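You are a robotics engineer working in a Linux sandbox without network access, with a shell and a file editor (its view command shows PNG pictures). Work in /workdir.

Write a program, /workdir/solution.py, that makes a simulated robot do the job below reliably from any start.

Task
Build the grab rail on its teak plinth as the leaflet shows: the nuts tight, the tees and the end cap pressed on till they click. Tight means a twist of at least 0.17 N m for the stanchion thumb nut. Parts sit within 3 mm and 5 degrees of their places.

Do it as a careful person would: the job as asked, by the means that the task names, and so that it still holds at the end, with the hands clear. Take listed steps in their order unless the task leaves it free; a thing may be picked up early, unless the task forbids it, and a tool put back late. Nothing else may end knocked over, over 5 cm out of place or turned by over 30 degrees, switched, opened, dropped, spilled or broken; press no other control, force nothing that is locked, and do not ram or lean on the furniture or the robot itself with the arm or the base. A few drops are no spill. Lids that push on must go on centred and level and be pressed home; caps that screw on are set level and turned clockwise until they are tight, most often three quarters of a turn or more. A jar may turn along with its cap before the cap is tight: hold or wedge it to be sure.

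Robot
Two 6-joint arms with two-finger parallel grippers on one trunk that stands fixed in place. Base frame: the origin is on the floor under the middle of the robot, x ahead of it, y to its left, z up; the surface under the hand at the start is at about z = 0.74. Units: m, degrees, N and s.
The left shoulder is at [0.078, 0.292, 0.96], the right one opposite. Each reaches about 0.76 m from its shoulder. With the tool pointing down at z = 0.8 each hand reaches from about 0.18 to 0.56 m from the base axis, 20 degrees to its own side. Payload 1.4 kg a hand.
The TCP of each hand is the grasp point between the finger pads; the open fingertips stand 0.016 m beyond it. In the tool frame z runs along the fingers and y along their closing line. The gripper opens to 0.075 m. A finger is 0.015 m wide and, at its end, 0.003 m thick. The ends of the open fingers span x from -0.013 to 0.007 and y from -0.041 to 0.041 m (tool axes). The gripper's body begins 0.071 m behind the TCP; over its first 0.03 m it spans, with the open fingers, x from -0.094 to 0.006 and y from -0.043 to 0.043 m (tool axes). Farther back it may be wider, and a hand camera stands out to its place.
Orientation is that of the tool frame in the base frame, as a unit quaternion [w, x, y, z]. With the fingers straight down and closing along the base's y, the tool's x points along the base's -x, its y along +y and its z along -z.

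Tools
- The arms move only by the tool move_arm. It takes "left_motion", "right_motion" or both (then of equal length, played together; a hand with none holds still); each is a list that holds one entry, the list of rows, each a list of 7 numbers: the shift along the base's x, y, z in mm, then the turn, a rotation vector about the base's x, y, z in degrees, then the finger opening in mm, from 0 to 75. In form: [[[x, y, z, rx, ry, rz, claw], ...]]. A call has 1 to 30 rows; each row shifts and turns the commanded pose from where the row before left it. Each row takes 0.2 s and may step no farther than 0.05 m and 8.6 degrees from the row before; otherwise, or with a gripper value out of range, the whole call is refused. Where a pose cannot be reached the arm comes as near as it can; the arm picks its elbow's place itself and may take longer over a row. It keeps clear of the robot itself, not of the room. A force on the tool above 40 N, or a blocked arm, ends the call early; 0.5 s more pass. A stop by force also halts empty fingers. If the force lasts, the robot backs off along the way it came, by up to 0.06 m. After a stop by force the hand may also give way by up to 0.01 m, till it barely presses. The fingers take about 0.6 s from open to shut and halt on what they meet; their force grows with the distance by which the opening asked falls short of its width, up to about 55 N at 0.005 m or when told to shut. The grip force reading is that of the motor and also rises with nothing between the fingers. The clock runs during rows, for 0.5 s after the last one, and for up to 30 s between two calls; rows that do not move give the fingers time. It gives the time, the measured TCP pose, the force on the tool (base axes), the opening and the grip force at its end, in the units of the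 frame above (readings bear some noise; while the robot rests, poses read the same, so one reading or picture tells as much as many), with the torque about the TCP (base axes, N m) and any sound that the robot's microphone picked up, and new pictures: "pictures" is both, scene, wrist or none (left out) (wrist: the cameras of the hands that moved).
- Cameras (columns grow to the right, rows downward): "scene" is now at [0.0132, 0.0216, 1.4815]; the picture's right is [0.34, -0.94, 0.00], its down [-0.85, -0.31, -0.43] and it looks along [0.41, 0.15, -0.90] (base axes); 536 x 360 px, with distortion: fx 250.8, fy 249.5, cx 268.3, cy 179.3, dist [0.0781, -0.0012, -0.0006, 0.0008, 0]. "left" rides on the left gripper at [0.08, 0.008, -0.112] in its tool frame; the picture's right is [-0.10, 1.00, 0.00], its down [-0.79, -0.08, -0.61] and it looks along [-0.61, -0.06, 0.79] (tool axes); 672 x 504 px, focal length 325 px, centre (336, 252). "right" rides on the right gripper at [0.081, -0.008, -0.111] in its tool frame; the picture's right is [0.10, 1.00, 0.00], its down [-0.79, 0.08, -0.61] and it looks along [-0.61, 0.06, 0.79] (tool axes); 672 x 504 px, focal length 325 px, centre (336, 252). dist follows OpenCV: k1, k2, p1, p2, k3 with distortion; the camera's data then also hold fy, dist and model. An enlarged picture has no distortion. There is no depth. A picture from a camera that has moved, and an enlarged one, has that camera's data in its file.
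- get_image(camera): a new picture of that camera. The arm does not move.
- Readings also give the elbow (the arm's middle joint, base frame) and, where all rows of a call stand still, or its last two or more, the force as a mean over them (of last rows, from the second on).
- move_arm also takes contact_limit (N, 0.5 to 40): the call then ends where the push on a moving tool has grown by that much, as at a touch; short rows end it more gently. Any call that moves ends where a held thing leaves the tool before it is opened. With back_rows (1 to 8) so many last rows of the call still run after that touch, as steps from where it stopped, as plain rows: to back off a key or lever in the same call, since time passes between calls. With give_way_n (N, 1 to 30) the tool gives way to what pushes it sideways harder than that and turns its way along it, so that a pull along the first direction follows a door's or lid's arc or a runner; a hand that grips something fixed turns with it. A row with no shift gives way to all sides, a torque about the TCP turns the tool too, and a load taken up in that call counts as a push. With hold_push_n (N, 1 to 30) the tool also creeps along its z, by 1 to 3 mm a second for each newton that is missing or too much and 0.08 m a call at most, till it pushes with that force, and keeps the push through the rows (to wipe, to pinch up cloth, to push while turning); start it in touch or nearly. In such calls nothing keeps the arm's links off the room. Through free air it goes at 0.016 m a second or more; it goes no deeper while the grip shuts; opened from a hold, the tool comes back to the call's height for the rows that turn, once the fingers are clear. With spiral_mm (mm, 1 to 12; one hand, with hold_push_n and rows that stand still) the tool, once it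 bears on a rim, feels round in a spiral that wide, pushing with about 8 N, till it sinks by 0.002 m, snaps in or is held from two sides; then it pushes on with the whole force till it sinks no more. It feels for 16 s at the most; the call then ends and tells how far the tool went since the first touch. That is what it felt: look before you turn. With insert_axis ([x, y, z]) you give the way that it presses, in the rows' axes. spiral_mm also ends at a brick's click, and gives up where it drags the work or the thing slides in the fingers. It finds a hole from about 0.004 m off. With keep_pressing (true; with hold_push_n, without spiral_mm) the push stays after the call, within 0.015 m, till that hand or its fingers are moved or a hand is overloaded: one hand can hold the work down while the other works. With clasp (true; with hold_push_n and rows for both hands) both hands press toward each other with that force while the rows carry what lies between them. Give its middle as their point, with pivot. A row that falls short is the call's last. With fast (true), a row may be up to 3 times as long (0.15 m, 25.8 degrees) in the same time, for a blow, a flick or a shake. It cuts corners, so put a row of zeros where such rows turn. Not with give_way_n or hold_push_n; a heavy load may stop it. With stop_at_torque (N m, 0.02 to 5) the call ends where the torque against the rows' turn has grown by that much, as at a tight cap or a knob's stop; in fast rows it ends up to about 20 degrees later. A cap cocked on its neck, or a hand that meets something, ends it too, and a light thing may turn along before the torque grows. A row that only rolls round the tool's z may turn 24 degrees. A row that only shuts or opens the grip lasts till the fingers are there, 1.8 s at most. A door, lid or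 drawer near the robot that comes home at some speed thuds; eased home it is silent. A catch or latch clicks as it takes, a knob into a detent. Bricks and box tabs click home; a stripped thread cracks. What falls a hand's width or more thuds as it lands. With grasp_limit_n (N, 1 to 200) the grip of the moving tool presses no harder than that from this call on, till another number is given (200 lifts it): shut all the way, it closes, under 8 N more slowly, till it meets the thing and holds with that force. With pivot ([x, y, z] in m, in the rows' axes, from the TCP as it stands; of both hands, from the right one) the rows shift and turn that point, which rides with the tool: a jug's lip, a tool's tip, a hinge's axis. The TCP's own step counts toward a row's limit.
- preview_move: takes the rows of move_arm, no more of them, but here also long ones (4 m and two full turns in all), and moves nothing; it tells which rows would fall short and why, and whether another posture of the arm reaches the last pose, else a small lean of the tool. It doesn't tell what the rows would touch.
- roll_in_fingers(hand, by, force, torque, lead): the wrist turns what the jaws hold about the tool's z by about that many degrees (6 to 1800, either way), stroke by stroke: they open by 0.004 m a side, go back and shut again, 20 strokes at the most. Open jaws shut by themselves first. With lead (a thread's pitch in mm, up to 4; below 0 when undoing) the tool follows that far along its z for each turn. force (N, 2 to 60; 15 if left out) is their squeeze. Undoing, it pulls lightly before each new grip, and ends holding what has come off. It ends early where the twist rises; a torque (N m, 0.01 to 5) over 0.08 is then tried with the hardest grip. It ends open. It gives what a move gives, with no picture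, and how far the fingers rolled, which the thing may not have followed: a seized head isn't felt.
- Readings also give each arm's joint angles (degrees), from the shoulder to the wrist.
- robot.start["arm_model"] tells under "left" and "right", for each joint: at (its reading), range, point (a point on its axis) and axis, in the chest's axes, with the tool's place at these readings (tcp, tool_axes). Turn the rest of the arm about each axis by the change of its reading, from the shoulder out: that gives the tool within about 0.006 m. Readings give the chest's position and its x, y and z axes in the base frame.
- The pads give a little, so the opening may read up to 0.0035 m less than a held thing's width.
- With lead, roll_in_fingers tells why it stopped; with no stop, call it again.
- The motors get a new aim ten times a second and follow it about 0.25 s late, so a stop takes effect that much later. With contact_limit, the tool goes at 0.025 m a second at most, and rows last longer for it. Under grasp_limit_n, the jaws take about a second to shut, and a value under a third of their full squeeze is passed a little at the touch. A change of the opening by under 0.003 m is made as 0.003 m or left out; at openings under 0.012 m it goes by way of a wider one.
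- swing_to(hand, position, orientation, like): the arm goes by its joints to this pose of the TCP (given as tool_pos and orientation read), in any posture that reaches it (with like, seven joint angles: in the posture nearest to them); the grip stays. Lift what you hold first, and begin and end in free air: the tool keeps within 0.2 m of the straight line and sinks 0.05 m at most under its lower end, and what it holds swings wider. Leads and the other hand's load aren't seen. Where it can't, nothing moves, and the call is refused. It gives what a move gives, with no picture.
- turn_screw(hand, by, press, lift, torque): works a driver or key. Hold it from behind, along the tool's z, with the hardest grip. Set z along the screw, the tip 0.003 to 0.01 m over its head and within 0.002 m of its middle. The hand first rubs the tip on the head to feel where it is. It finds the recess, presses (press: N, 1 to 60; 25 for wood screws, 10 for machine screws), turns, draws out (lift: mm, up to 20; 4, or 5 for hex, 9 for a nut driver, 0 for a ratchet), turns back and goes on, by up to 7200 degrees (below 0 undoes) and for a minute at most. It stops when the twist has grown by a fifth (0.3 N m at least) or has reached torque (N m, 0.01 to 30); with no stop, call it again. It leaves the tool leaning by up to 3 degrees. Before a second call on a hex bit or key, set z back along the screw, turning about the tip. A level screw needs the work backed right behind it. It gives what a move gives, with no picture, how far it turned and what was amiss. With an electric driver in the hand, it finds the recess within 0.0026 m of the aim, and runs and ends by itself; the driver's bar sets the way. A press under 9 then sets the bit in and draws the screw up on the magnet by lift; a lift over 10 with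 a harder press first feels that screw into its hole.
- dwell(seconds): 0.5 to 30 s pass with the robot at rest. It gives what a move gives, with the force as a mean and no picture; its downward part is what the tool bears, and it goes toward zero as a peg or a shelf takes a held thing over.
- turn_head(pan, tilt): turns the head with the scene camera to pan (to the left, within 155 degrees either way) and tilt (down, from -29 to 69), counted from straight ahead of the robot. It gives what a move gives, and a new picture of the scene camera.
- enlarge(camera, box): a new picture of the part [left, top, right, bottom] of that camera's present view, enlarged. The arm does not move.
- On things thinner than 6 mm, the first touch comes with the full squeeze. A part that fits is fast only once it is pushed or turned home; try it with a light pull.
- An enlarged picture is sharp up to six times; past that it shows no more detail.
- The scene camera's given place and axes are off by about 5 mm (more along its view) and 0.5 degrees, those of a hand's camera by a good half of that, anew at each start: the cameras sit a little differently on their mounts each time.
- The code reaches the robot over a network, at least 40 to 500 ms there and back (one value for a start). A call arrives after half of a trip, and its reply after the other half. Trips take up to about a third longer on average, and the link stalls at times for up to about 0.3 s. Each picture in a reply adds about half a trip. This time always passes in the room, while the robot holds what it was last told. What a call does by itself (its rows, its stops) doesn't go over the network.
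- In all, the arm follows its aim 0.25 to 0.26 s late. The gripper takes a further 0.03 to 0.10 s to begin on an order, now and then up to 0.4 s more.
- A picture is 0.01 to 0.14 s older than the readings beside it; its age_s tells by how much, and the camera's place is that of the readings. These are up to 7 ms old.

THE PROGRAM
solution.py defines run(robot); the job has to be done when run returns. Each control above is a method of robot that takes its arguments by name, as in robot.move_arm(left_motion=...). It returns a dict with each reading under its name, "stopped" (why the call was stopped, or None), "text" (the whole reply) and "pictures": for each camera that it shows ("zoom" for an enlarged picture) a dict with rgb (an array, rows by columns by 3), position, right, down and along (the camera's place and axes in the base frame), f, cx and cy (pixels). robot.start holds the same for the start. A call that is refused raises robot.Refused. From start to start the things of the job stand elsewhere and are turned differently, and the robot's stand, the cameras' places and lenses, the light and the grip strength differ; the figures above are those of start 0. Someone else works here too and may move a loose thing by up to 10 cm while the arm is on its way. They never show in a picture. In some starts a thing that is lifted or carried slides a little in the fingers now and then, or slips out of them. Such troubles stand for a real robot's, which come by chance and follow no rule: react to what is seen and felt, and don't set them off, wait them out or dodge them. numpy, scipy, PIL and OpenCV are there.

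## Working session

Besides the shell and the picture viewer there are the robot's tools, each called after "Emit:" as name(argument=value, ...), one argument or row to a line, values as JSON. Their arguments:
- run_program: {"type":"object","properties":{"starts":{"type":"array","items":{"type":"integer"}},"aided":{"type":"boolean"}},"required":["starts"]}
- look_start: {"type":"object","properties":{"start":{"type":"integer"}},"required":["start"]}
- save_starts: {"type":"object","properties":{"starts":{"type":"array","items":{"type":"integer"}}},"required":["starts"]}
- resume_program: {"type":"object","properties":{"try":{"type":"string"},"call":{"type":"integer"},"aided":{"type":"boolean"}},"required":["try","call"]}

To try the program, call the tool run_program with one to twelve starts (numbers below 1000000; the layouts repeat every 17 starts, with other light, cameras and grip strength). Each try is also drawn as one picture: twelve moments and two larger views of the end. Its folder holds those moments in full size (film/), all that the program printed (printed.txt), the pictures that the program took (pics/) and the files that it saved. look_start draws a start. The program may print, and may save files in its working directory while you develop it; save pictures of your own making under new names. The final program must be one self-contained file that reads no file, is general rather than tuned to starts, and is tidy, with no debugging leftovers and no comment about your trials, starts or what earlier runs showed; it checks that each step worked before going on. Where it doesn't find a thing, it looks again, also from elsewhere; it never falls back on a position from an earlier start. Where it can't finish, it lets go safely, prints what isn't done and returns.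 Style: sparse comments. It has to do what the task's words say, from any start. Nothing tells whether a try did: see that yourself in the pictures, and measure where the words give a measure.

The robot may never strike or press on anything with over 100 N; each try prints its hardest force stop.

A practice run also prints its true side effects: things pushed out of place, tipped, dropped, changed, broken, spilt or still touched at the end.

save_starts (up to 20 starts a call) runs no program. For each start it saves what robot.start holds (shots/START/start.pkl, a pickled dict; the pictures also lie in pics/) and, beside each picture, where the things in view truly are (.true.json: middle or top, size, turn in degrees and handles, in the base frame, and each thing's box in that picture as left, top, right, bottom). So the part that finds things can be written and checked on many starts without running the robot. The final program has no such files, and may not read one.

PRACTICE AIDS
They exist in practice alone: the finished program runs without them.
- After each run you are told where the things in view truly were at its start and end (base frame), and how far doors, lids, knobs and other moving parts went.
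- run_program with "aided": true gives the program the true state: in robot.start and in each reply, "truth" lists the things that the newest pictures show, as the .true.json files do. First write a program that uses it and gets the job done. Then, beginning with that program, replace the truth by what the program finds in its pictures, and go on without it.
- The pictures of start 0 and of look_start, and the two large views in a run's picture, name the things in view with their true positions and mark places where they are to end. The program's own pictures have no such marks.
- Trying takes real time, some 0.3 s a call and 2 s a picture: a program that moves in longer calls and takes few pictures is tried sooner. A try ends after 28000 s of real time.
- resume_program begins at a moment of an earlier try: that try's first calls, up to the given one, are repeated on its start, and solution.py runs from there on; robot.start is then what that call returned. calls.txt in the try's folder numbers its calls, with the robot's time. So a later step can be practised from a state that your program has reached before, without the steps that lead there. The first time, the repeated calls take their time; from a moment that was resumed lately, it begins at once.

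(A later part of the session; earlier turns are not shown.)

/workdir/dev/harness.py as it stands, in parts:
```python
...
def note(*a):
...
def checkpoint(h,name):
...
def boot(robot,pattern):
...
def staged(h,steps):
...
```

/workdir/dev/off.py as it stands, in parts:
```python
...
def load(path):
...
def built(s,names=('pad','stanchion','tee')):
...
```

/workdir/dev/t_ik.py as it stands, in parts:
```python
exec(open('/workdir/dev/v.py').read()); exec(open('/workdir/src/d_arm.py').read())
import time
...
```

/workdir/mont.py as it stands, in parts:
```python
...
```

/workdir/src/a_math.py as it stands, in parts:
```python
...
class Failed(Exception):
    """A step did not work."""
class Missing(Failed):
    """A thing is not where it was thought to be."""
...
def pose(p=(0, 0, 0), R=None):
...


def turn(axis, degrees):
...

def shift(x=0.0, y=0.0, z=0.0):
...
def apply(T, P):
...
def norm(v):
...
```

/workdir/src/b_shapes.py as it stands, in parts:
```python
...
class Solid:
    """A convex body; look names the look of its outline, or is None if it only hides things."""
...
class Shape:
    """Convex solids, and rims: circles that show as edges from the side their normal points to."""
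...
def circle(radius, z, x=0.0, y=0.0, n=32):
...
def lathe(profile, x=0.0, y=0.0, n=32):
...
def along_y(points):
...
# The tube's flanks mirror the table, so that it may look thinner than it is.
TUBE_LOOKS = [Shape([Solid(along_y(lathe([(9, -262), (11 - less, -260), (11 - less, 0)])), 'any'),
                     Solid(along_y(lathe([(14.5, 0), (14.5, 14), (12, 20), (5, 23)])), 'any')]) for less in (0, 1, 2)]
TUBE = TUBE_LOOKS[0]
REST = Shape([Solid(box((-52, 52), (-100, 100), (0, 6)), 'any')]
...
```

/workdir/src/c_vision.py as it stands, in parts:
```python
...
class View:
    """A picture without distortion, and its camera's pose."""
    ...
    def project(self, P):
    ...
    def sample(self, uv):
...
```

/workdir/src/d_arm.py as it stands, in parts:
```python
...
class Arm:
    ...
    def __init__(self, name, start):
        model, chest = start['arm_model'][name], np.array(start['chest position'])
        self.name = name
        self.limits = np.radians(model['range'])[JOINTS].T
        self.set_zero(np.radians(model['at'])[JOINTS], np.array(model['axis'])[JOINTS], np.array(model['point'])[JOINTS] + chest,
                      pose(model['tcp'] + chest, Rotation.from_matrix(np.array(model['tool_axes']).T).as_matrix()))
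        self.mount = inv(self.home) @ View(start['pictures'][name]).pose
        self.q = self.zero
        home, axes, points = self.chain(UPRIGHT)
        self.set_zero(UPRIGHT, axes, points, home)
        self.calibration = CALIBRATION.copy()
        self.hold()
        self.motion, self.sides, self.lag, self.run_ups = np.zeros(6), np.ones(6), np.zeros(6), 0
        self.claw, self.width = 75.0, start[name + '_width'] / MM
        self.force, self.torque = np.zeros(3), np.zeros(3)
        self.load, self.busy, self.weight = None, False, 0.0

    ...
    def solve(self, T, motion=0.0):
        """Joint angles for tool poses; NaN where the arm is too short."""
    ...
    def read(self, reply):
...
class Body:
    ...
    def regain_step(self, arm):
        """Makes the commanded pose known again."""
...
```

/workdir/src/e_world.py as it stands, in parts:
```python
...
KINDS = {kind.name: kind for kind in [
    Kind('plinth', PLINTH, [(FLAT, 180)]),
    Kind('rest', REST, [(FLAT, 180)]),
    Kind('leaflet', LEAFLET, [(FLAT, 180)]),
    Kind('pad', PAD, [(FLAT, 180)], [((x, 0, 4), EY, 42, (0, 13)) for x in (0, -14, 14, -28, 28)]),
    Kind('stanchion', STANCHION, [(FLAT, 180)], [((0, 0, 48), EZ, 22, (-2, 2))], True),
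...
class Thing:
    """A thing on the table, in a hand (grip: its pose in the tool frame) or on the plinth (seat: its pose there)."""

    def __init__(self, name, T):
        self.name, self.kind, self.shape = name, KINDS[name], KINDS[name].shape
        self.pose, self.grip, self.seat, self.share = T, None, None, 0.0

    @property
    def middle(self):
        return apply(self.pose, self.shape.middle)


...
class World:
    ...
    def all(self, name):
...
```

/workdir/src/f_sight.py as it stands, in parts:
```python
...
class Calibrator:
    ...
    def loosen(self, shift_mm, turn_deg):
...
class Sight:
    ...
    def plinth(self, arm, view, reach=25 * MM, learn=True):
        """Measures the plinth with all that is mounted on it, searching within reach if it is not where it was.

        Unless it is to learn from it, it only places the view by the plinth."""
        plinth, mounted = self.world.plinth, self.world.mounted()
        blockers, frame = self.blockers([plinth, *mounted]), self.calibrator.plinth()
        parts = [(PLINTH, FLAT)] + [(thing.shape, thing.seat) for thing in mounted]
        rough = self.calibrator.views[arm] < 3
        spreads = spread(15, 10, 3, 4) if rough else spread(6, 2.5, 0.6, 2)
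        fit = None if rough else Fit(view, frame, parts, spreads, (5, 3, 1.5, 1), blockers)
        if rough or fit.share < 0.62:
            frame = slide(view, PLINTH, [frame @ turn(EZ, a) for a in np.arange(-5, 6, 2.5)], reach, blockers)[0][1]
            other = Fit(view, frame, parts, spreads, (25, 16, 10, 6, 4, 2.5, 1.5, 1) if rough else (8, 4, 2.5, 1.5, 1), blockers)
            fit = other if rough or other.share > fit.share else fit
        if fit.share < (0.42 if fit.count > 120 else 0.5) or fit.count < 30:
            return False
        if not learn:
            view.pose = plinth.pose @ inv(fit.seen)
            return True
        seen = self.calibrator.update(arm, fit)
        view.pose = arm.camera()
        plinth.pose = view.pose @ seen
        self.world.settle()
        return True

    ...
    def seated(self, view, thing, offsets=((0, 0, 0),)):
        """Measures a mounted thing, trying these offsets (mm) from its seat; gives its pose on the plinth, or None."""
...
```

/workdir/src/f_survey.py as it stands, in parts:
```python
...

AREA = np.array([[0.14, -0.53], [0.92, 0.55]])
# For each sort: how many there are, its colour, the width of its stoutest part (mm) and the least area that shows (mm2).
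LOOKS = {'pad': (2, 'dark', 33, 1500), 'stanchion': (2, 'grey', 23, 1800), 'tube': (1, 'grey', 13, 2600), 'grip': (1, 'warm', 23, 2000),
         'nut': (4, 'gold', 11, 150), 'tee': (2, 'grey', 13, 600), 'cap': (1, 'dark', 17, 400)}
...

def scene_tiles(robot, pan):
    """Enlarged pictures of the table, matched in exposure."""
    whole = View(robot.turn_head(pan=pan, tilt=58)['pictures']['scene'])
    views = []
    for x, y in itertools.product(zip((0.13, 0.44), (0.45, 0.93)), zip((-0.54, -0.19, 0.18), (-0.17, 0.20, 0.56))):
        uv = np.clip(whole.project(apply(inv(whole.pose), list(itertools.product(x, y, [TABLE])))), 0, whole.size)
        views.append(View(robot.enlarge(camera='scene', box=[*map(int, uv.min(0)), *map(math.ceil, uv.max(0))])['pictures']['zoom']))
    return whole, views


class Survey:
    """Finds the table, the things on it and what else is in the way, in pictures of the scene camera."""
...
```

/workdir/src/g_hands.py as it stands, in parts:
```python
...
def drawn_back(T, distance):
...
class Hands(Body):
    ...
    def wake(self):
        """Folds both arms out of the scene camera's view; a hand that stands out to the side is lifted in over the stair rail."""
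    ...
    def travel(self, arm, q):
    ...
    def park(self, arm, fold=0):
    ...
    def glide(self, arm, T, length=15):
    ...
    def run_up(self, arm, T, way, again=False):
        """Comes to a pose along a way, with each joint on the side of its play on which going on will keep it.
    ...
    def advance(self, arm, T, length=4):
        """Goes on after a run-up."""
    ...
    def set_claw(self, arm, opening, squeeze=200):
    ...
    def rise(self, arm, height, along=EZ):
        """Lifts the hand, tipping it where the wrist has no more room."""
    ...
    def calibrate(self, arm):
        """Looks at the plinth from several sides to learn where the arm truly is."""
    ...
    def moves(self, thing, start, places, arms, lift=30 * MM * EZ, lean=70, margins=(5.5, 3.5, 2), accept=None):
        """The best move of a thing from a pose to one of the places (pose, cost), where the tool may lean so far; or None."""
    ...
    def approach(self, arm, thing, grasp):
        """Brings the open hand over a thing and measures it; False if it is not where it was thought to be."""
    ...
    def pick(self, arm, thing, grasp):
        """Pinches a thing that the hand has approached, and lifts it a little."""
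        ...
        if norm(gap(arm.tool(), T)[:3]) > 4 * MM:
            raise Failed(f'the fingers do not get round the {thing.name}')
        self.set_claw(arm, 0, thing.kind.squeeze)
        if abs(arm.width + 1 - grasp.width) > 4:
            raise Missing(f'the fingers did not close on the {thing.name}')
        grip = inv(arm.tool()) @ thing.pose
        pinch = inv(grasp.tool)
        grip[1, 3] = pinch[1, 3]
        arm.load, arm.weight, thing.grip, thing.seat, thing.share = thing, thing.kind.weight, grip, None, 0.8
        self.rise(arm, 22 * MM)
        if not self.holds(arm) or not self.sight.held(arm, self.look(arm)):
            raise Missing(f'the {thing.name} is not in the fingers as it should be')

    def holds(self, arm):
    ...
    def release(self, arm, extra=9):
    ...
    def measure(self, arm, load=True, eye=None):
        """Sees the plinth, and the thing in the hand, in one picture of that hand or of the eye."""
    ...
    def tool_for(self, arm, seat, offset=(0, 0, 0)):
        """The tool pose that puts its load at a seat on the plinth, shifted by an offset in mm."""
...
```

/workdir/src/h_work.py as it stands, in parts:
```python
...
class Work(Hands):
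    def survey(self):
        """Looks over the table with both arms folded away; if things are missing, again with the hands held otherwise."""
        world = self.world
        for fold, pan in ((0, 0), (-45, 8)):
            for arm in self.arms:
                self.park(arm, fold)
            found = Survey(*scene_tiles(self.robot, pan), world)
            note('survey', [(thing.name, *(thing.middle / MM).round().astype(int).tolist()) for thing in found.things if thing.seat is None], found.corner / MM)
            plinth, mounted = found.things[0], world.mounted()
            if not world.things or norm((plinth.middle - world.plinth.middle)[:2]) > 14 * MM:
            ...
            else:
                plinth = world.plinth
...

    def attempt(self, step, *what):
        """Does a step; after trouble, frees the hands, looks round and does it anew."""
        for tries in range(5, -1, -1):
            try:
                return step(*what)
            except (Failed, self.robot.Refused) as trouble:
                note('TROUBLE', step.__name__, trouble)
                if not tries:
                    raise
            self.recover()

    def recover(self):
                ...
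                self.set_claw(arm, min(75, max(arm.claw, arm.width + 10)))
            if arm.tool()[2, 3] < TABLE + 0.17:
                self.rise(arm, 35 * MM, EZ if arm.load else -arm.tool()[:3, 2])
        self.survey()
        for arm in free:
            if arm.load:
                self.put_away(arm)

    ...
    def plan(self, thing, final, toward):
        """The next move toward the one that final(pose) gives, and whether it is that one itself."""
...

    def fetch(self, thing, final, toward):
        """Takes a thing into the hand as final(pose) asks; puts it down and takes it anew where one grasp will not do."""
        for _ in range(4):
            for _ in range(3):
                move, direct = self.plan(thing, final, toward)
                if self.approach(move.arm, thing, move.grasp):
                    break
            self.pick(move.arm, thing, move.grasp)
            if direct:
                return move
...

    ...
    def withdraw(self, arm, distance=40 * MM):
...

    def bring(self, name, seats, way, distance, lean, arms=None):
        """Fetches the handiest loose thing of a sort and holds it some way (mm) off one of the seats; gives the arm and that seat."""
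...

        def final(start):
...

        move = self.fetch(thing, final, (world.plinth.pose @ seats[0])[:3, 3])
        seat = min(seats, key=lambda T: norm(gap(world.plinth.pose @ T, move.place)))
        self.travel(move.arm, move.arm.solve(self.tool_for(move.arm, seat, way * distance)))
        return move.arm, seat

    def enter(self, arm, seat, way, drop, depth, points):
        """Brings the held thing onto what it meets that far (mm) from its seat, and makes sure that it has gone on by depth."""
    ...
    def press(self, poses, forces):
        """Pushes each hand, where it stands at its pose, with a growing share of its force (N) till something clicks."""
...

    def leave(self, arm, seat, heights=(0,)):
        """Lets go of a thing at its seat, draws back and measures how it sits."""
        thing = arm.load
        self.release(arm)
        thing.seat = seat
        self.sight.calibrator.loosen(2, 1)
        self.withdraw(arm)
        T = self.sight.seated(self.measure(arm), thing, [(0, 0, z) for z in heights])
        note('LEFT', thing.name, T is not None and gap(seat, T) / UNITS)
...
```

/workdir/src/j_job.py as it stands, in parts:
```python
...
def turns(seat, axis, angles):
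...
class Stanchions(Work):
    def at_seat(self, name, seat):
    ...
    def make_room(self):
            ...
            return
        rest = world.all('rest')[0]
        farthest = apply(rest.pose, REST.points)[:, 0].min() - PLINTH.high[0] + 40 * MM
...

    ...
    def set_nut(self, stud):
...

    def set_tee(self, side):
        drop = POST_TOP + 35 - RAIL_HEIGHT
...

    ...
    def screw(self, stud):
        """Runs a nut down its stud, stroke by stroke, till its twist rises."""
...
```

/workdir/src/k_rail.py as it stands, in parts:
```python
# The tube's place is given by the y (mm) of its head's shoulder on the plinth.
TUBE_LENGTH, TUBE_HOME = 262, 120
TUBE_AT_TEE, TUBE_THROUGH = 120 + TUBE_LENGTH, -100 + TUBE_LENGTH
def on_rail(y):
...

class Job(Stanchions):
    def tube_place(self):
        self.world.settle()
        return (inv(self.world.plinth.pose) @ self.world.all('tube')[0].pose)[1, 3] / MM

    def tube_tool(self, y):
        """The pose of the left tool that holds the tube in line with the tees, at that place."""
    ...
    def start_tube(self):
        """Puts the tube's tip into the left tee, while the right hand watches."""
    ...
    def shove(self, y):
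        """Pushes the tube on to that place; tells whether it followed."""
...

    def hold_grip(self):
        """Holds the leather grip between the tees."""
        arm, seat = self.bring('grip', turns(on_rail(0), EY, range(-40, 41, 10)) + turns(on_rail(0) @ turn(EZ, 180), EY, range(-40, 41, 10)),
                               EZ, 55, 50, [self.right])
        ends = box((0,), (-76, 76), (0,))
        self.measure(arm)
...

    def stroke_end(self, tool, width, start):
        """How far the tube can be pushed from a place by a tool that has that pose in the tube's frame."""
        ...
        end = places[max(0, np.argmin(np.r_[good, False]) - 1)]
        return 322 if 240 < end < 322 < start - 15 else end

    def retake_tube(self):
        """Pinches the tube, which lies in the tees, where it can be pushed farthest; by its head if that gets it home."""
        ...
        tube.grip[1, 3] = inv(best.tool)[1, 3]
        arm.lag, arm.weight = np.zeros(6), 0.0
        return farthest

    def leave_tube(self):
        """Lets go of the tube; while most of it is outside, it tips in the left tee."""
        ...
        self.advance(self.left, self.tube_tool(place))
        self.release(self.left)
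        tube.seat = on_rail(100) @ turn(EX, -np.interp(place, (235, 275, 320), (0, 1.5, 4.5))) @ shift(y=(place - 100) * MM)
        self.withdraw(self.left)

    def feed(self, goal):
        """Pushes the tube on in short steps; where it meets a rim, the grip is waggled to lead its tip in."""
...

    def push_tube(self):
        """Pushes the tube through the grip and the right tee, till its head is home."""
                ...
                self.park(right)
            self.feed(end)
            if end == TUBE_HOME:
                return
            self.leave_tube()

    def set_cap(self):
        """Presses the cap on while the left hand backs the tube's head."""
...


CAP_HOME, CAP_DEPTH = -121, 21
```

View /workdir/pics/m.png

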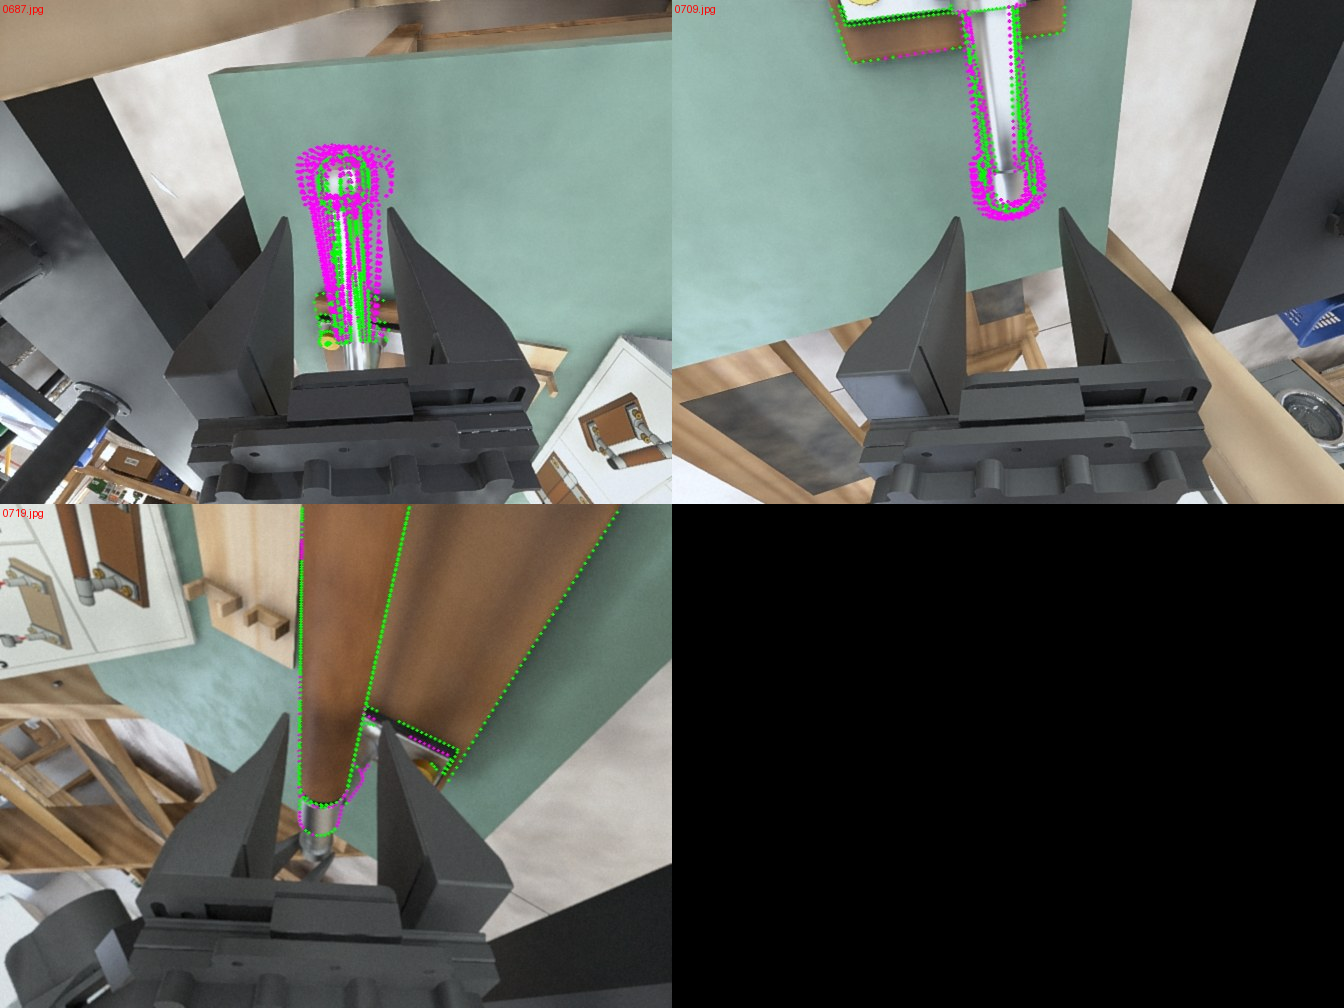

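```bash
cd /workdir && cp -r src bak/src_4 && python3 - <<'EOF'
import re
def sub(f,a,b,n=1):
    s=open(f).read(); assert s.count(a)>=1,(f,a); open(f,'w').write(s.replace(a,b) if n==0 else s.replace(a,b,n))
sub('src/b_shapes.py','''TUBE_LOOKS = [Shape([Solid(along_y(lathe([(9, -262), (11 - less, -260), (11 - less, 0)])), 'any'),
                     Solid(along_y(lathe([(14.5, 0), (14.5, 14), (12, 20), (5, 23)])), 'any')]) for less in (0, 1, 2)]
''','''TUBE_LOOKS = [Shape([Solid(along_y(lathe(part)), 'any') for part in (
    [(8.4, -260), (r, -256.5), (r, -190)], [(r, -190), (r, -100)], [(r, -100), (r, 0)], [(14.5, 0), (14.5, 15), (12.1, 20.8), (5, 25)])],
    [(along_y(circle(14.5, 0)), -EY, 'any')]) for r in (11, 10, 9)]
''')
sub('src/k_rail.py','TUBE_LENGTH, TUBE_HOME = 262, 120','TUBE_LENGTH, TUBE_HOME, CAP_HOME, CAP_DEPTH = 260, 120, -121, 19')
sub('src/k_rail.py','''

CAP_HOME, CAP_DEPTH = -121, 21
''','')
sub('src/k_rail.py','''            self.feed(end)
            if end == TUBE_HOME:
                return
            self.leave_tube()
''','''            self.feed(max(end, TUBE_HOME + 8))
            if end == TUBE_HOME:
                return self.seat_tube()
            self.leave_tube()

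    def seat_tube(self):
        """Pushes on till the head stops at the left tee, and takes that for its place."""
        for y in (TUBE_HOME - 4, TUBE_HOME - 14):
            self.shove(y)
        error = self.tube_place() - TUBE_HOME
        if abs(error) > 8:
            raise Failed('the tube does not go home')
        self.left.load.grip = self.left.load.grip @ shift(y=-error * MM)
        self.shove(TUBE_HOME - 4)
''')
EOF
cat > solution.py <<'EOF'
import glob,traceback
for _f in sorted(glob.glob('/workdir/src/*.py'))+['/workdir/dev/harness.py']: exec(compile(open(_f).read(),_f,'exec'))
def run(robot):
    h=boot(robot,'043_start%s/ck_fail.pkl')
    note('busy',h.left.busy)
    def z():
        h.leave_tube(); h.left.busy=False
        for a in h.arms: h.park(a)
        h.robot.turn_head(pan=0,tilt=58)
    staged(h,[('tube',h.seat_tube),('cap',h.set_cap),('end',z)])
EOF
```

```text
(no output)
```

Emit:
resume_program(
  try="043_start1",
  call=746,
  aided=true,
)

```text
start 1: the program crashed; ended at 1663 s after 32 calls; force stops 0; side effects: wj rail is still touched; picture: runs/046_start1/film.png
truly, at the start (base frame, m): teak plinth middle [0.355, 0.025, 0.763], turned -90.0 degrees; stanchion pad middle [0.345, 0.222, 0.744], turned -91.0 degrees; rail stanchion middle [0.341, 0.292, 0.773], turned -84.0 degrees; stanchion pad middle [0.324, -0.204, 0.744], turned -103.0 degrees; rail stanchion middle [0.338, -0.282, 0.773], turned -93.0 degrees; leather grip middle [0.532, 0.015, 0.769], turned 176.0 degrees; grab rail tube middle [0.475, 0.027, 0.764], turned 176.0 degrees; tee fitting middle [0.57, 0.338, 0.755], turned 41.0 degrees; tee fitting middle [0.445, -0.162, 0.755], turned -105.0 degrees; stanchion thumb nut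 middle [0.445, 0.344, 0.747], turned -58.0 degrees; stanchion thumb nut middle [0.653, 0.214, 0.747], turned -174.0 degrees; stanchion thumb nut middle [0.565, -0.311, 0.747], turned 158.0 degrees; stanchion thumb nut middle [0.548, -0.124, 0.747], turned -65.0 degrees; rail end cap middle [0.442, -0.264, 0.753], turned 65.0 degrees; tube rest middle [0.504, 0.017, 0.755], turned -94.0 degrees; teal vinyl pleat middle [0.29, -0.418, 0.756], turned 0.0 degrees
truly, at the end (base frame, m): teak plinth middle [0.355, 0.025, 0.763], turned -90.0 degrees; stanchion pad middle [0.354, 0.124, 0.767], turned -90.0 degrees; rail stanchion middle [0.354, 0.125, 0.804], turned -90.0 degrees; stanchion pad middle [0.354, -0.074, 0.767], turned -90.0 degrees; rail stanchion middle [0.354, -0.074, 0.804], turned -90.0 degrees; leather grip middle [0.355, 0.023, 0.85], turned 0.0 degrees; grab rail tube middle [0.355, 0.028, 0.851], turned 0.0 degrees; tee fitting middle [0.354, 0.125, 0.842], turned 90.0 degrees; tee fitting middle [0.354, -0.074, 0.842], turned 91.0 degrees; stanchion thumb nut middle [0.405, 0.125, 0.782], turned -111.0 degrees; stanchion thumb nut middle [0.305, 0.125, 0.782], turned 137.0 degrees; stanchion thumb nut middle [0.405, -0.075, 0.782], turned -136.0 degrees; stanchion thumb nut middle [0.305, -0.075, 0.782], turned -76.0 degrees; rail end cap middle [0.354, -0.111, 0.851], turned 0.0 degrees; tube rest middle [0.503, 0.016, 0.755], turned -94.0 degrees; blue vinyl bolster middle [0.375, -0.418, 0.759], turned 0.0 degrees
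Traceback (most recent call last):
  File "solution.py", line 10, in run
    staged(h,[('tube',h.seat_tube),('cap',h.set_cap),('end',z)])
    ~~~~~~^^^^^^^^^^^^^^^^^^^^^^^^^^^^^^^^^^^^^^^^^^^^^^^^^^^^^^
  File "/workdir/dev/harness.py", line 104, in staged
    for name,f in steps: f(); checkpoint(h,name)
                         ~^^
  File "/workdir/src/k_rail.py", line 189, in set_cap
    self.leave(arm, seat)
    ~~~~~~~~~~^^^^^^^^^^^
  File "/workdir/src/h_work.py", line 206, in leave
    raise Missing(f'the {thing.name} is not at its place')
<run_path>.Missing: the cap is not at its place
```

```bash
cd /workdir/runs/046_start1; cut -c1-260 notes.txt; ls fits; python3 ../../mont.py ../../pics/m.png 3 0.75 $(ls fits/*.jpg | tail -9)
```

```text
[746 0s] busy True
[747 1608s] shove 116 124.5 [-1.5  8.  -0.4  3.4 -0.  -1.3] [1.  5.  1.9] [-0.5  0.9  0.6]
[748 1610s] shove 106 124.3 [-1.2 17.8 -0.4  3.5 -0.  -1.2] [1.3 6.1 2.7] [-0.2  0.   1.4]
[749 1611s] shove 116 123.0 [-0.6  6.7 -0.1  2.  -0.  -0.3] [ 1.9 -0.3  0.4] [0.3 0.2 0.6]
[749 1611s] CHECKPOINT tube 749
[757 1626s] pick cap [-0.1 -0.7  0.4] [-2.9  0.   0.7] [  4.6  27.8 130.1  -9.9  88.9   2.4]
[761 1636s] CHECKPOINT capover 761
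[764 1639s] line_up 0 [ -1.  -23.2  -3.3] [-0.6 -0.1  0.3]
[766 1642s] line_up 1 [ -0.8 -21.6   0.3] [-0.1  0.  -0. ]
[768 1645s] ENTRY cap 19 13.0 [ 2.1 -4.1 -2.1]
[770 1650s] press 0.25 [(array([ 0.6, -9.6, -1. ]), array([ 0.4, -1.1, -3.1, -0.5, -0.1, -0. ])), (array([ 0.3,  7.6, -1.7]), array([-0.2, -0.6, -1.3,  1. , -0.1, -0.3]))] 
[771 1651s] press 0.38 [(array([ -2.9, -11.2,   1.4]), array([-0.6,  0.2, -3.9, -0.4, -0.3,  0.3])), (array([-3.1, 14.2, -2.6]), array([-0.2, -1.5, -1.2,  0.9, -0. , -0.3]))] 
[772 1653s] press 0.50 [(array([ -1.1, -12.7,   1.2]), array([-0.8,  0.9, -3.9, -0.4, -0.2,  0.3])), (array([ 0.7, 15.2, -2.5]), array([ 0.1, -2.4, -0.8,  0.8, -0.2, -0.4]))] 
[773 1655s] press 0.62 [(array([  1.1, -18.4,  -0.4]), array([-0.7,  1.9, -3.8, -0.4,  0. ,  0.3])), (array([ 0.4, 19.4, -1.8]), array([-0.4, -3.3, -0.5,  0.8, -0. , -0.1]))] 
[774 1657s] REPLY move_arm heard: snap
[774 1657s] press 0.75 [(array([ -0.6, -20.2,  -0.5]), array([-1.2,  3.1, -3.8, -0.3, -0. ,  0.5])), (array([ 4.1, 22.6, -2.4]), array([-0.4, -4.4, -0.2,  0.8, -0.2, -0.2]))] heard: snap
[778 1662s] LEFT cap False
[778 1662s] CHECKPOINT fail 778
0751.jpg
0753.jpg
0755.jpg
0760.jpg
0762.jpg
0764.jpg
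0766.jpg
0768.jpg
0778.jpg
```

View /workdir/pics/m.png

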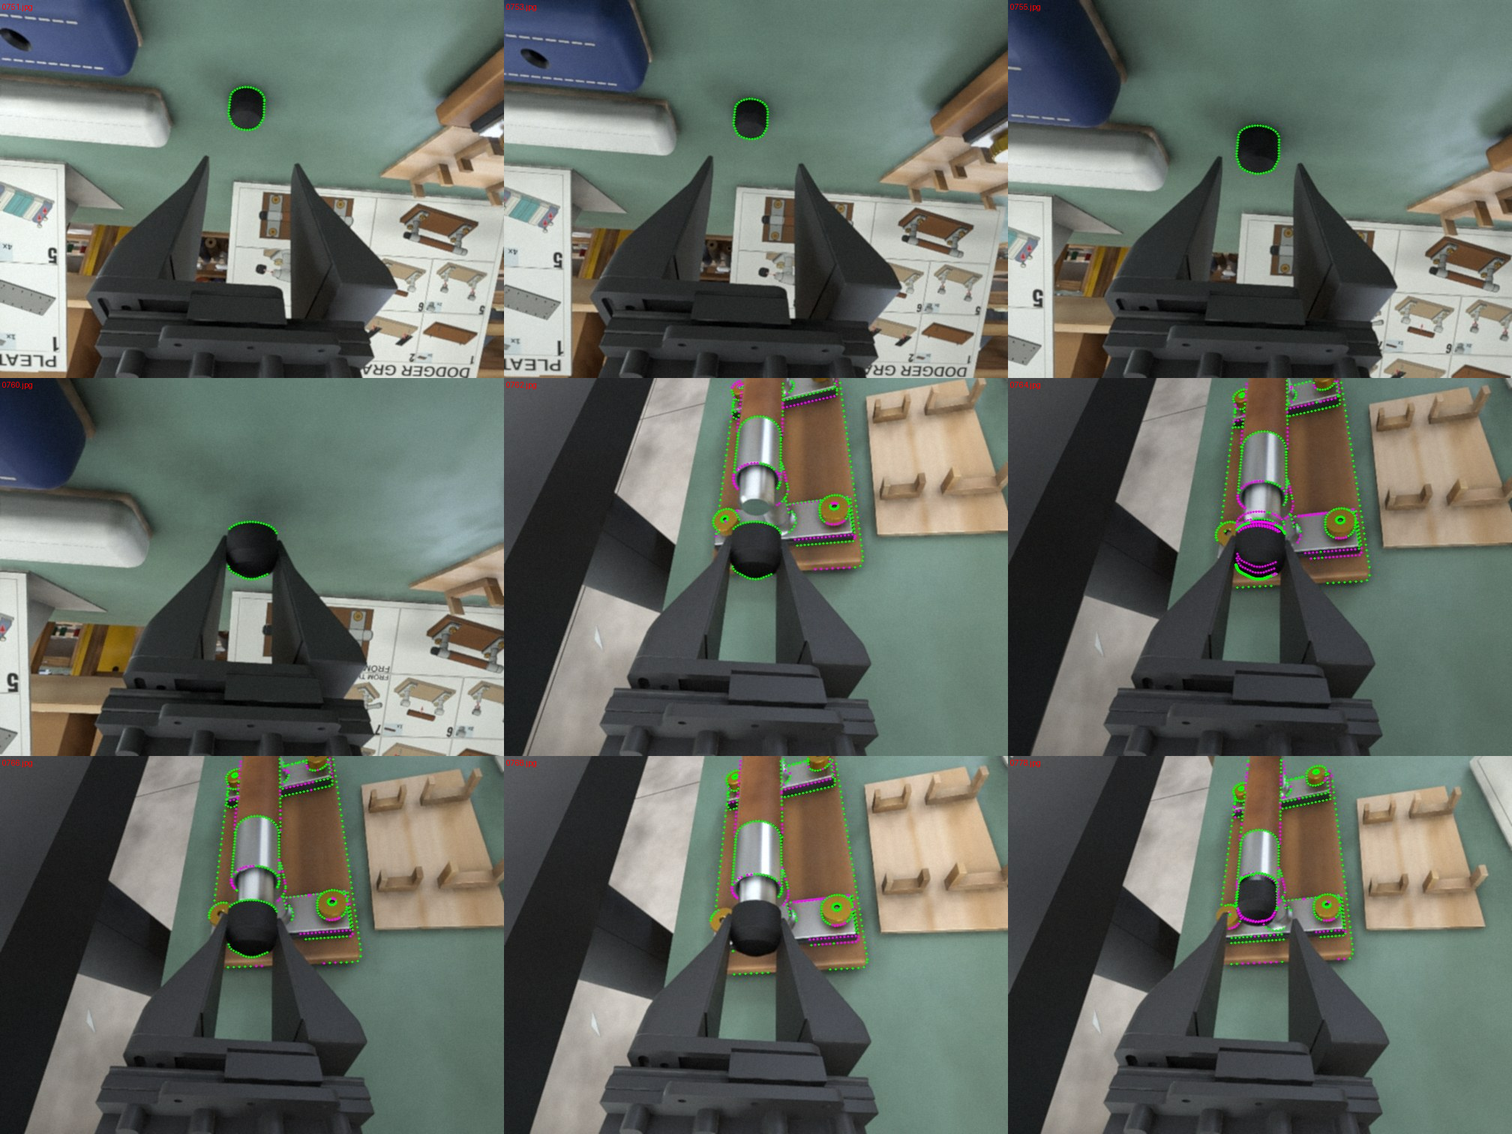

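```bash
cd /workdir
python3 - <<'EOF'
def sub(f,a,b):
    s=open(f).read(); assert s.count(a)==1,(f,a,s.count(a)); open(f,'w').write(s.replace(a,b))
# world helpers
sub('src/e_world.py','''    @property
    def plinth(self):
        return self.all('plinth')[0]
''','''    def one(self, name):
        if not self.all(name):
            raise Missing(f'no {name} is to be seen')
        return self.all(name)[0]

    @property
    def plinth(self):
        return self.one('plinth')
''')
sub('src/d_arm.py','self.load, self.busy, self.weight = None, False, 0.0','self.load, self.busy, self.weight, self.way_out = None, False, 0.0, EZ')
sub('src/g_hands.py','''        arm.load, arm.weight, thing.grip, thing.seat, thing.share = thing, thing.kind.weight, grip, None, 0.8
''','''        arm.load, arm.weight, arm.way_out = thing, thing.kind.weight, EZ
        thing.grip, thing.seat, thing.share = grip, None, 0.8
''')
sub('src/f_sight.py','rough = self.calibrator.views[arm] < 3','rough = self.calibrator.views.get(arm, 0) < 3')
s=open('src/f_sight.py').read()
s+='''
    def grip_offset(self, view):
        """How far (mm) the leather's middle lies from that between the tees; None if its two ends do not show."""
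        rail, along = inv(view.pose) @ self.world.plinth.pose @ shift(z=RAIL_HEIGHT * MM), np.arange(-92, 92.1, 0.25)
        toward = inv(rail)[:3, 3] * (1, 0, 1)
        lines = np.array([rot(EY * a * DEG) @ toward * 16 / norm(toward) + np.outer(along, EY) for a in range(-20, 21, 5)])
        red, green, _ = view.sample(view.project(apply(rail, lines * MM))).mean(0).T + 8
        warmth = np.log(red / green)
        leather, steel = np.median(warmth[np.abs(along) < 70]), np.median(warmth[np.abs(along) > 83])
        bare = along[(warmth < (leather + steel) / 2) & (np.abs(along) > 66)]
        ends = np.array([bare[bare < 0].max(initial=-99), bare[bare > 0].min(initial=99)])
        note('grip ends', ends, '%.2f %.2f' % (leather, steel))
        return ends.mean() if leather > steel + 0.1 and abs(ends[1] - ends[0] - 152) < 4 else None
'''
open('src/f_sight.py','w').write(s)
sub('src/f_survey.py','''def scene_tiles(robot, pan):
    """Enlarged pictures of the table, matched in exposure."""
    whole = View(robot.turn_head(pan=pan, tilt=58)['pictures']['scene'])
    views = []
    for x, y in itertools.product(zip((0.13, 0.44), (0.45, 0.93)), zip((-0.54, -0.19, 0.18), (-0.17, 0.20, 0.56))):
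        uv = np.clip(whole.project(apply(inv(whole.pose), list(itertools.product(x, y, [TABLE])))), 0, whole.size)
        views.append(View(robot.enlarge(camera='scene', box=[*map(int, uv.min(0)), *map(math.ceil, uv.max(0))])['pictures']['zoom']))
    return whole, views
''','''TILES = [box(x, y, (TABLE / MM,)) for x in ((130, 450), (440, 930)) for y in ((-540, -170), (-190, 200), (180, 560))]


def scene_views(robot, pan, regions):
    """The scene camera's whole picture, and enlarged ones that show these sets of points."""
    whole, views = View(robot.turn_head(pan=pan, tilt=58)['pictures']['scene']), []
    for points in regions:
        uv = np.clip(whole.project(apply(inv(whole.pose), points)), 0, whole.size)
        views.append(View(robot.enlarge(camera='scene', box=[*map(int, uv.min(0)), *map(math.ceil, uv.max(0))])['pictures']['zoom']))
    return whole, views
''')
sub('src/f_survey.py',"area that shows (mm2).\nLOOKS","area that shows (mm2).\nLOOKS")
s=open('src/f_survey.py').read()
t="TILES = [box(x, y, (TABLE / MM,)) for x in ((130, 450), (440, 930)) for y in ((-540, -170), (-190, 200), (180, 560))]\n"
s=s.replace(t+"\n\n","").replace("AREA = np.array([[0.14, -0.53], [0.92, 0.55]])\n","AREA = np.array([[0.14, -0.53], [0.92, 0.55]])\n"+t)
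open('src/f_survey.py','w').write(s)
sub('src/h_work.py','Survey(*scene_tiles(self.robot, pan), world)','Survey(*scene_views(self.robot, pan, TILES), world)')
sub('src/h_work.py','''    def attempt(self, step, *what):
        """Does a step; after trouble, frees the hands, looks round and does it anew."""
        for tries in range(5, -1, -1):
            try:
                return step(*what)
            except (Failed, self.robot.Refused) as trouble:
                note('TROUBLE', step.__name__, trouble)
                if not tries:
                    raise
            self.recover()
''','''    def attempt(self, step, *what, tries=6):
        """Does a step; after trouble, frees the hands, looks round and does it anew."""
        for done in range(tries):
            try:
                if done:
                    self.recover()
                return step(*what)
            except Exception as trouble:
                note_trouble(self, step, trouble)
                if done == tries - 1:
                    raise
''')
sub('src/h_work.py','''            if arm.tool()[2, 3] < TABLE + 0.17:
                self.rise(arm, 35 * MM, EZ if arm.load else -arm.tool()[:3, 2])
        self.survey()
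''','''            if arm.tool()[2, 3] < TABLE + 0.17:
                self.rise(arm, 42 * MM, arm.way_out if arm.load else -arm.tool()[:3, 2])
                arm.way_out = EZ
        if not self.right.busy:
            self.survey()
''')
sub('src/h_work.py','''    def fetch(self, thing, final, toward):
        """Takes a thing into the hand as final(pose) asks; puts it down and takes it anew where one grasp will not do."""
        for _ in range(4):
            for _ in range(3):
                move, direct = self.plan(thing, final, toward)
                if self.approach(move.arm, thing, move.grasp):
                    break
            self.pick(move.arm, thing, move.grasp)
''','''    def fetch(self, thing, final, toward, take=True):
        """Takes a thing into the hand as final(pose) asks, or only readies it: it is put elsewhere where one grasp will not do."""
        for _ in range(4):
            for _ in range(3):
                move, direct = self.plan(thing, final, toward)
                if direct and not take:
                    return move
                if self.approach(move.arm, thing, move.grasp):
                    break
            self.pick(move.arm, thing, move.grasp)
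''')
sub('src/h_work.py','''    def bring(self, name, seats, way, distance, lean, arms=None):''','''    def bring(self, name, seats, way, distance, lean, arms=None, take=True):''')
sub('src/h_work.py','''        move = self.fetch(thing, final, (world.plinth.pose @ seats[0])[:3, 3])
        seat = min(seats, key=lambda T: norm(gap(world.plinth.pose @ T, move.place)))
        self.travel(move.arm, move.arm.solve(self.tool_for(move.arm, seat, way * distance)))
        return move.arm, seat
''','''        move = self.fetch(thing, final, (world.plinth.pose @ seats[0])[:3, 3], take)
        seat = min(seats, key=lambda T: norm(gap(world.plinth.pose @ T, move.place)))
        if take:
            self.travel(move.arm, move.arm.solve(self.tool_for(move.arm, seat, way * distance)))
            move.arm.way_out = world.plinth.pose[:3, :3] @ way
        return move.arm, seat
''')
sub('src/j_job.py',"rest = world.all('rest')[0]","rest = world.one('rest')")
sub('src/j_job.py','''    def set_tee(self, side):''','''    def fasten(self, stud):
        if not self.at_seat('nut', shift(*stud)):
            self.set_nut(stud)
        self.screw(stud)

    def set_tee(self, side):''')
s=open('src/k_rail.py').read()
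s=s.replace("self.world.all('tube')[0]","self.world.one('tube')")
s=s.replace('TUBE_LENGTH, TUBE_HOME, CAP_HOME, CAP_DEPTH = 260, 120, -121, 19\nTUBE_AT_TEE, TUBE_THROUGH = 120 + TUBE_LENGTH, -100 + TUBE_LENGTH','TUBE_LENGTH, TUBE_HOME, CAP_HOME, CAP_DEPTH = 260, 120, -123, 17\nTUBE_AT_TEE, TUBE_IN_GRIP, TUBE_THROUGH = 120 + TUBE_LENGTH, 60 + TUBE_LENGTH, -100 + TUBE_LENGTH')
s=s.replace("return 322 if 240 < end < 322 < start - 15 else end","return TUBE_IN_GRIP if 240 < end < TUBE_IN_GRIP < start - 15 else end")
s=s.replace('class Job(Stanchions):','class Rail(Stanchions):')
s=s.replace('''    def hold_grip(self):
        """Holds the leather grip between the tees."""
        arm, seat = self.bring('grip', turns(on_rail(0), EY, range(-40, 41, 10)) + turns(on_rail(0) @ turn(EZ, 180), EY, range(-40, 41, 10)),
                               EZ, 55, 50, [self.right])
''','''    def bring_grip(self, take=True):
        seats = [seat for end in turns(on_rail(0), EZ, (0, 180)) for seat in turns(end, EY, range(-40, 41, 10))]
        return self.bring('grip', seats, EZ, 55, 50, [self.right], take)

    def hold_grip(self):
        """Holds the leather grip between the tees."""
        arm, seat = self.bring_grip()
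''')
s=s.replace('''        arm.lag, arm.weight = np.zeros(6), 0.0
''','''        arm.lag, arm.weight, arm.busy = np.zeros(6), 0.0, True
''')
s=s.replace('''        self.release(self.left)
        tube.seat''','''        self.release(self.left)
        self.left.busy = False
        tube.seat''')
i=s.index('    def push_tube(self):'); j=s.index('    def seat_tube(self):')
s=s[:i]+'''    def thread_tube(self):
        """Pushes the tube through the left tee, the grip and the right tee, till its head is home."""
        left, right = self.arms
        if self.world.one('tube').seat is None:
            self.bring_grip(take=False)
            self.start_tube()
            left.busy = True
            try:
                self.attempt(self.hold_grip, tries=3)
                self.feed(TUBE_IN_GRIP)
            except Exception:
                left.busy = False
                raise
            right.busy = True
        while True:
            if left.load:
                tool = inv(self.world.plinth.pose @ on_rail(self.tube_place())) @ self.tube_tool(self.tube_place())
                end = self.stroke_end(tool, left.width, self.tube_place())
            else:
                end = self.retake_tube()
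            self.feed(max(end, TUBE_THROUGH))
            if right.load and end <= TUBE_THROUGH:
                right.busy = False
                self.let_go(right, on_rail(0))
                self.park(right)
            self.feed(max(end, TUBE_HOME + 8))
            if end == TUBE_HOME:
                return self.seat_tube()
            self.leave_tube()

'''+s[j:]
i=s.index('    def set_cap(self):')
s=s[:i]+'''    def back_tube(self):
        """Has the left hand hold the tube's head against the left tee."""
        if not self.left.load:
            self.park(self.right)
            self.retake_tube()
            self.seat_tube()

    def set_cap(self):
        """Presses the cap on while the left hand backs the tube's head."""
        seats = turns(on_rail(CAP_HOME) @ turn(EX, 90), EZ, range(0, 360, 10))
        if not self.left.load:
            self.bring('cap', seats, -EY, CAP_DEPTH + 20, 62, [self.right], False)
        self.back_tube()
        arm, seat = self.bring('cap', seats, -EY, CAP_DEPTH + 20, 62, [self.right])
        self.enter(arm, seat, -EY, CAP_DEPTH, 6, np.zeros((1, 3)))
        self.advance(arm, self.tool_for(arm, seat, (0, -4, 0)), 2.5)
        way = self.world.plinth.pose[:3, 1]
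        if not self.press({arm: self.tool_for(arm, seat, (0, -2, 0)), self.left: self.tube_tool(TUBE_HOME)}, {arm: 42 * way, self.left: -44 * way}):
            raise Failed('the cap does not click')
        self.let_go(arm, seat)

    def inspect(self):
        """A close view of the rail from the head, placed by the plinth."""
        self.park(self.right)
        region = apply(self.world.plinth.pose, box((-80, 80), (-160, 160), (0, 130)))
        view = scene_views(self.robot, 5, [region])[1][0]
        if not self.sight.plinth(None, view, learn=False):
            raise Missing('the plinth is not where it was')
        return view

    def centre_grip(self):
        """Slides the grip along the tube to the middle between the tees."""
        world, arm, grip = self.world, self.right, self.world.one('grip')
        for tries in range(6):
            offset = self.sight.grip_offset(self.inspect())
            if offset is None:
                raise Missing('the grip is not to be seen between the tees')
            if abs(offset) < 0.7 + 0.15 * tries:
                return
            self.back_tube()
            move = self.moves(grip, grip.pose, [(grip.pose, 0)], [arm], lift=10 * MM * EZ)
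            if not move:
                raise Failed('the grip is out of reach')
            arm.claw = move.grasp.opening
            self.travel(arm, arm.solve(drawn_back(grip.pose @ move.grasp.tool, 45 * MM)))
            self.measure(arm)
            T, way = grip.pose @ move.grasp.tool, -np.sign(offset) * world.plinth.pose[:3, 1]
            self.glide(arm, T, 8)
            for again in (False, True):
                self.run_up(arm, T, way, again)
            self.set_claw(arm, 0, grip.kind.squeeze)
            goal = shift(*(abs(offset) * MM * way)) @ arm.tool()
            for _ in range(4):
                self.advance(arm, goal, 1)
                note('nudge', gap(arm.tool(), goal)[:3] / MM, arm.force)
                if gap(arm.tool(), goal)[:3] @ way < 0.4 * MM:
                    break
            self.set_claw(arm, move.grasp.opening)
            self.withdraw(arm)
        raise Failed('the grip does not stay in the middle')

    def finish(self):
        """Centres the grip, takes both hands away and looks at the result."""
        self.centre_grip()
        if self.left.load:
            self.leave_tube()
        self.park(self.left)
        view, tube = self.inspect(), self.world.one('tube')
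        tube.seat = on_rail(TUBE_HOME)
        offset, cap = self.sight.grip_offset(view), self.sight.seated(view, self.world.one('cap'), box((0,), (0, 3, -3), (0,)) / MM)
        note('RESULT', offset, cap is not None and cap[:3, 3] / MM)
        if offset is None or abs(offset) > 1.6:
            raise Failed('the grip has slid off the middle')
        if cap is None or abs(cap[1, 3] / MM - CAP_HOME) > 2:
            self.back_tube()
            raise Failed('the tube and its cap are not home')

    def recover(self):
        left = self.left
        if left.busy and not self.holds(left):
            self.world.one('tube').seat = on_rail(self.tube_place()) if self.tube_place() < TUBE_IN_GRIP + 8 else None
            left.busy = False
        if left.busy and self.tube_place() < TUBE_IN_GRIP + 8:
            if not left.in_step:
                self.regain_step(left)
            self.leave_tube()
        super().recover()
'''
open('src/k_rail.py','w').write(s)
sub('src/h_work.py','''    def leave(self, arm, seat, heights=(0,)):
        """Lets go of a thing at its seat, draws back and measures how it sits."""
        thing = arm.load
        self.release(arm)
        thing.seat = seat
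        self.sight.calibrator.loosen(2, 1)
        self.withdraw(arm)
''','''    def let_go(self, arm, seat):
        thing = arm.load
        self.release(arm)
        thing.seat = seat
        self.sight.calibrator.loosen(2, 1)
        self.withdraw(arm)

    def leave(self, arm, seat, heights=(0,)):
        """Lets go of a thing at its seat, draws back and measures how it sits."""
        thing = arm.load
        self.let_go(arm, seat)
''')
open('src/m_run.py','w').write('''

# ---------------------------------------------------------------- the whole job

class Job(Rail):
    def steps(self):
        sides = {1: 'left', -1: 'right'}
        return ([('finding the parts', self.begin), ('making room', self.make_room)]
                + [(f'the {sides[side]} {name}', self.lay, name, side) for name in ('pad', 'stanchion') for side in SIDES]
                + [(f'nut {k + 1}', self.fasten, stud) for k, stud in enumerate(box((50, -50), (100, -100), (0,))[[0, 2, 1, 3]])]
                + [(f'the {sides[side]} tee', self.set_tee, side) for side in SIDES]
                + [('the grip and the tube', self.thread_tube), ('the end cap', self.set_cap), ('centring the grip', self.finish)])

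    def begin(self):
        if not self.world.things:
            self.survey()
        for arm in self.arms:
            self.calibrate(arm)

    def give_up(self):
        """Lays down what the hands hold and takes them away."""
        for _ in range(3):
            try:
                if self.right.busy:
                    self.right.busy = False
                    self.let_go(self.right, on_rail(0))
                self.recover()
                for arm in self.arms:
                    self.park(arm)
                return
            except Exception as trouble:
                print('While letting go:', trouble)

    def build(self, first=0):
        steps = self.steps()
        for k, (name, *step) in enumerate(steps[first:], first):
            try:
                self.attempt(*step)
            except Exception as trouble:
                print(f'Stopped at {name}: {trouble}. Not done:', ', '.join(step[0] for step in steps[k:]))
                return self.give_up()
            checkpoint(self, k + 1)
        print('The grab rail is built.')


def run(robot):
    job = Job(robot)
    job.wake()
    job.build()
''')
h=open('dev/harness.py').read()
h+='''
import traceback
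def note_trouble(h,step,e):
    tb=traceback.extract_tb(e.__traceback__)
    note('TROUBLE',step.__name__,type(e).__name__,e,'@','>'.join(f.name for f in tb[1:]), tb[-1].lineno if not isinstance(e,Failed) else '')
_restore3=restore
def restore(path,robot):
    h=_restore3(path,robot); [a.__dict__.setdefault('way_out',EZ) for a in h.arms]
    for t in h.world.things: t.kind=KINDS[t.name]; t.shape=t.kind.shape
    return h
'''
open('dev/harness.py','w').write(h)
EOF
grep -rn "scene_tiles" dev | head
cat > solution.py <<'EOF'
import glob,traceback
for _f in sorted(glob.glob('/workdir/src/*.py'))+['/workdir/dev/harness.py']: exec(compile(open(_f).read(),_f,'exec'))
def run(robot):
    h=boot(robot,'046_start%s/ck_fail.pkl')
    h.world.one('cap').seat=on_rail(CAP_HOME) @ turn(EX, 90)
    staged(h,[('end',h.finish)])
    note('truth',[(t['name'],t['centre']) for t in h.robot.truth if 'tube' in t['name'] or 'grip' in t['name'] or 'plinth' in t['name']])
EOF
```

```text
(no output)
```

Emit:
resume_program(
  try="046_start1",
  call=778,
  aided=true,
)

```text
start 1: the program ran to its end; ended at 1712 s after 21 calls; force stops 0; side effects: none; picture: runs/047_start1/film.png
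truly, at the start (base frame, m): teak plinth middle [0.355, 0.025, 0.763], turned -90.0 degrees; stanchion pad middle [0.345, 0.222, 0.744], turned -91.0 degrees; rail stanchion middle [0.341, 0.292, 0.773], turned -84.0 degrees; stanchion pad middle [0.324, -0.204, 0.744], turned -103.0 degrees; rail stanchion middle [0.338, -0.282, 0.773], turned -93.0 degrees; leather grip middle [0.532, 0.015, 0.769], turned 176.0 degrees; grab rail tube middle [0.475, 0.027, 0.764], turned 176.0 degrees; tee fitting middle [0.57, 0.338, 0.755], turned 41.0 degrees; tee fitting middle [0.445, -0.162, 0.755], turned -105.0 degrees; stanchion thumb nut middle [0.445, 0.344, 0.747], turned -58.0 degrees; stanchion thumb nut middle [0.653, 0.214, 0.747], turned -174.0 degrees; stanchion thumb nut middle [0.565, -0.311, 0.747], turned 158.0 degrees; stanchion thumb nut middle [0.548, -0.124, 0.747], turned -65.0 degrees; rail end cap middle [0.442, -0.264, 0.753], turned 65.0 degrees; tube rest middle [0.504, 0.017, 0.755], turned -94.0 degrees; teal vinyl pleat middle [0.29, -0.418, 0.756], turned 0.0 degrees
truly, at the end (base frame, m): teak plinth middle [0.355, 0.025, 0.763], turned -90.0 degrees; stanchion pad middle [0.354, 0.124, 0.767], turned -90.0 degrees; rail stanchion middle [0.354, 0.125, 0.804], turned -90.0 degrees; stanchion pad middle [0.354, -0.074, 0.767], turned -90.0 degrees; rail stanchion middle [0.354, -0.074, 0.804], turned -90.0 degrees; leather grip middle [0.355, 0.025, 0.85], turned 0.0 degrees; grab rail tube middle [0.355, 0.028, 0.851], turned 0.0 degrees; tee fitting middle [0.354, 0.125, 0.842], turned 90.0 degrees; tee fitting middle [0.354, -0.074, 0.842], turned 91.0 degrees; stanchion thumb nut middle [0.405, 0.125, 0.782], turned -111.0 degrees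; stanchion thumb nut middle [0.305, 0.125, 0.782], turned 137.0 degrees; stanchion thumb nut middle [0.405, -0.075, 0.782], turned -136.0 degrees; stanchion thumb nut middle [0.305, -0.075, 0.782], turned -76.0 degrees; rail end cap middle [0.355, -0.111, 0.851], turned 0.0 degrees; blue vinyl bolster middle [0.375, -0.418, 0.759], turned 0.0 degrees; teal vinyl pleat middle [0.29, -0.418, 0.756], turned 0.0 degrees
```

```bash
cd /workdir/runs/047_start1; cut -c1-260 notes.txt; ls fits; python3 ../../mont.py ../../pics/m.png 2 1 $(ls fits/*.jpg | tail -4)
```

```text
[781 1671s] grip ends [-78.5  73.5] 0.32 -0.01
[788 1689s] nudge [-0.2  0.4 -0.3] [-2.4 -2.2 -0.4]
[793 1698s] grip ends [-76.   75.8] 0.32 -0.01
[799 1711s] grip ends [-76.2  75.8] 0.31 -0.01
[799 1711s] RESULT -0.25 [   0.  -123.5  112.5]
[799 1711s] CHECKPOINT end 799
[799 1711s] truth [('teak plinth', [0.355, 0.025, 0.763]), ('leather grip', [0.355, 0.025, 0.85]), ('grab rail tube', [0.355, 0.028, 0.851])]
0781.jpg
0783.jpg
0793.jpg
0799.jpg
```

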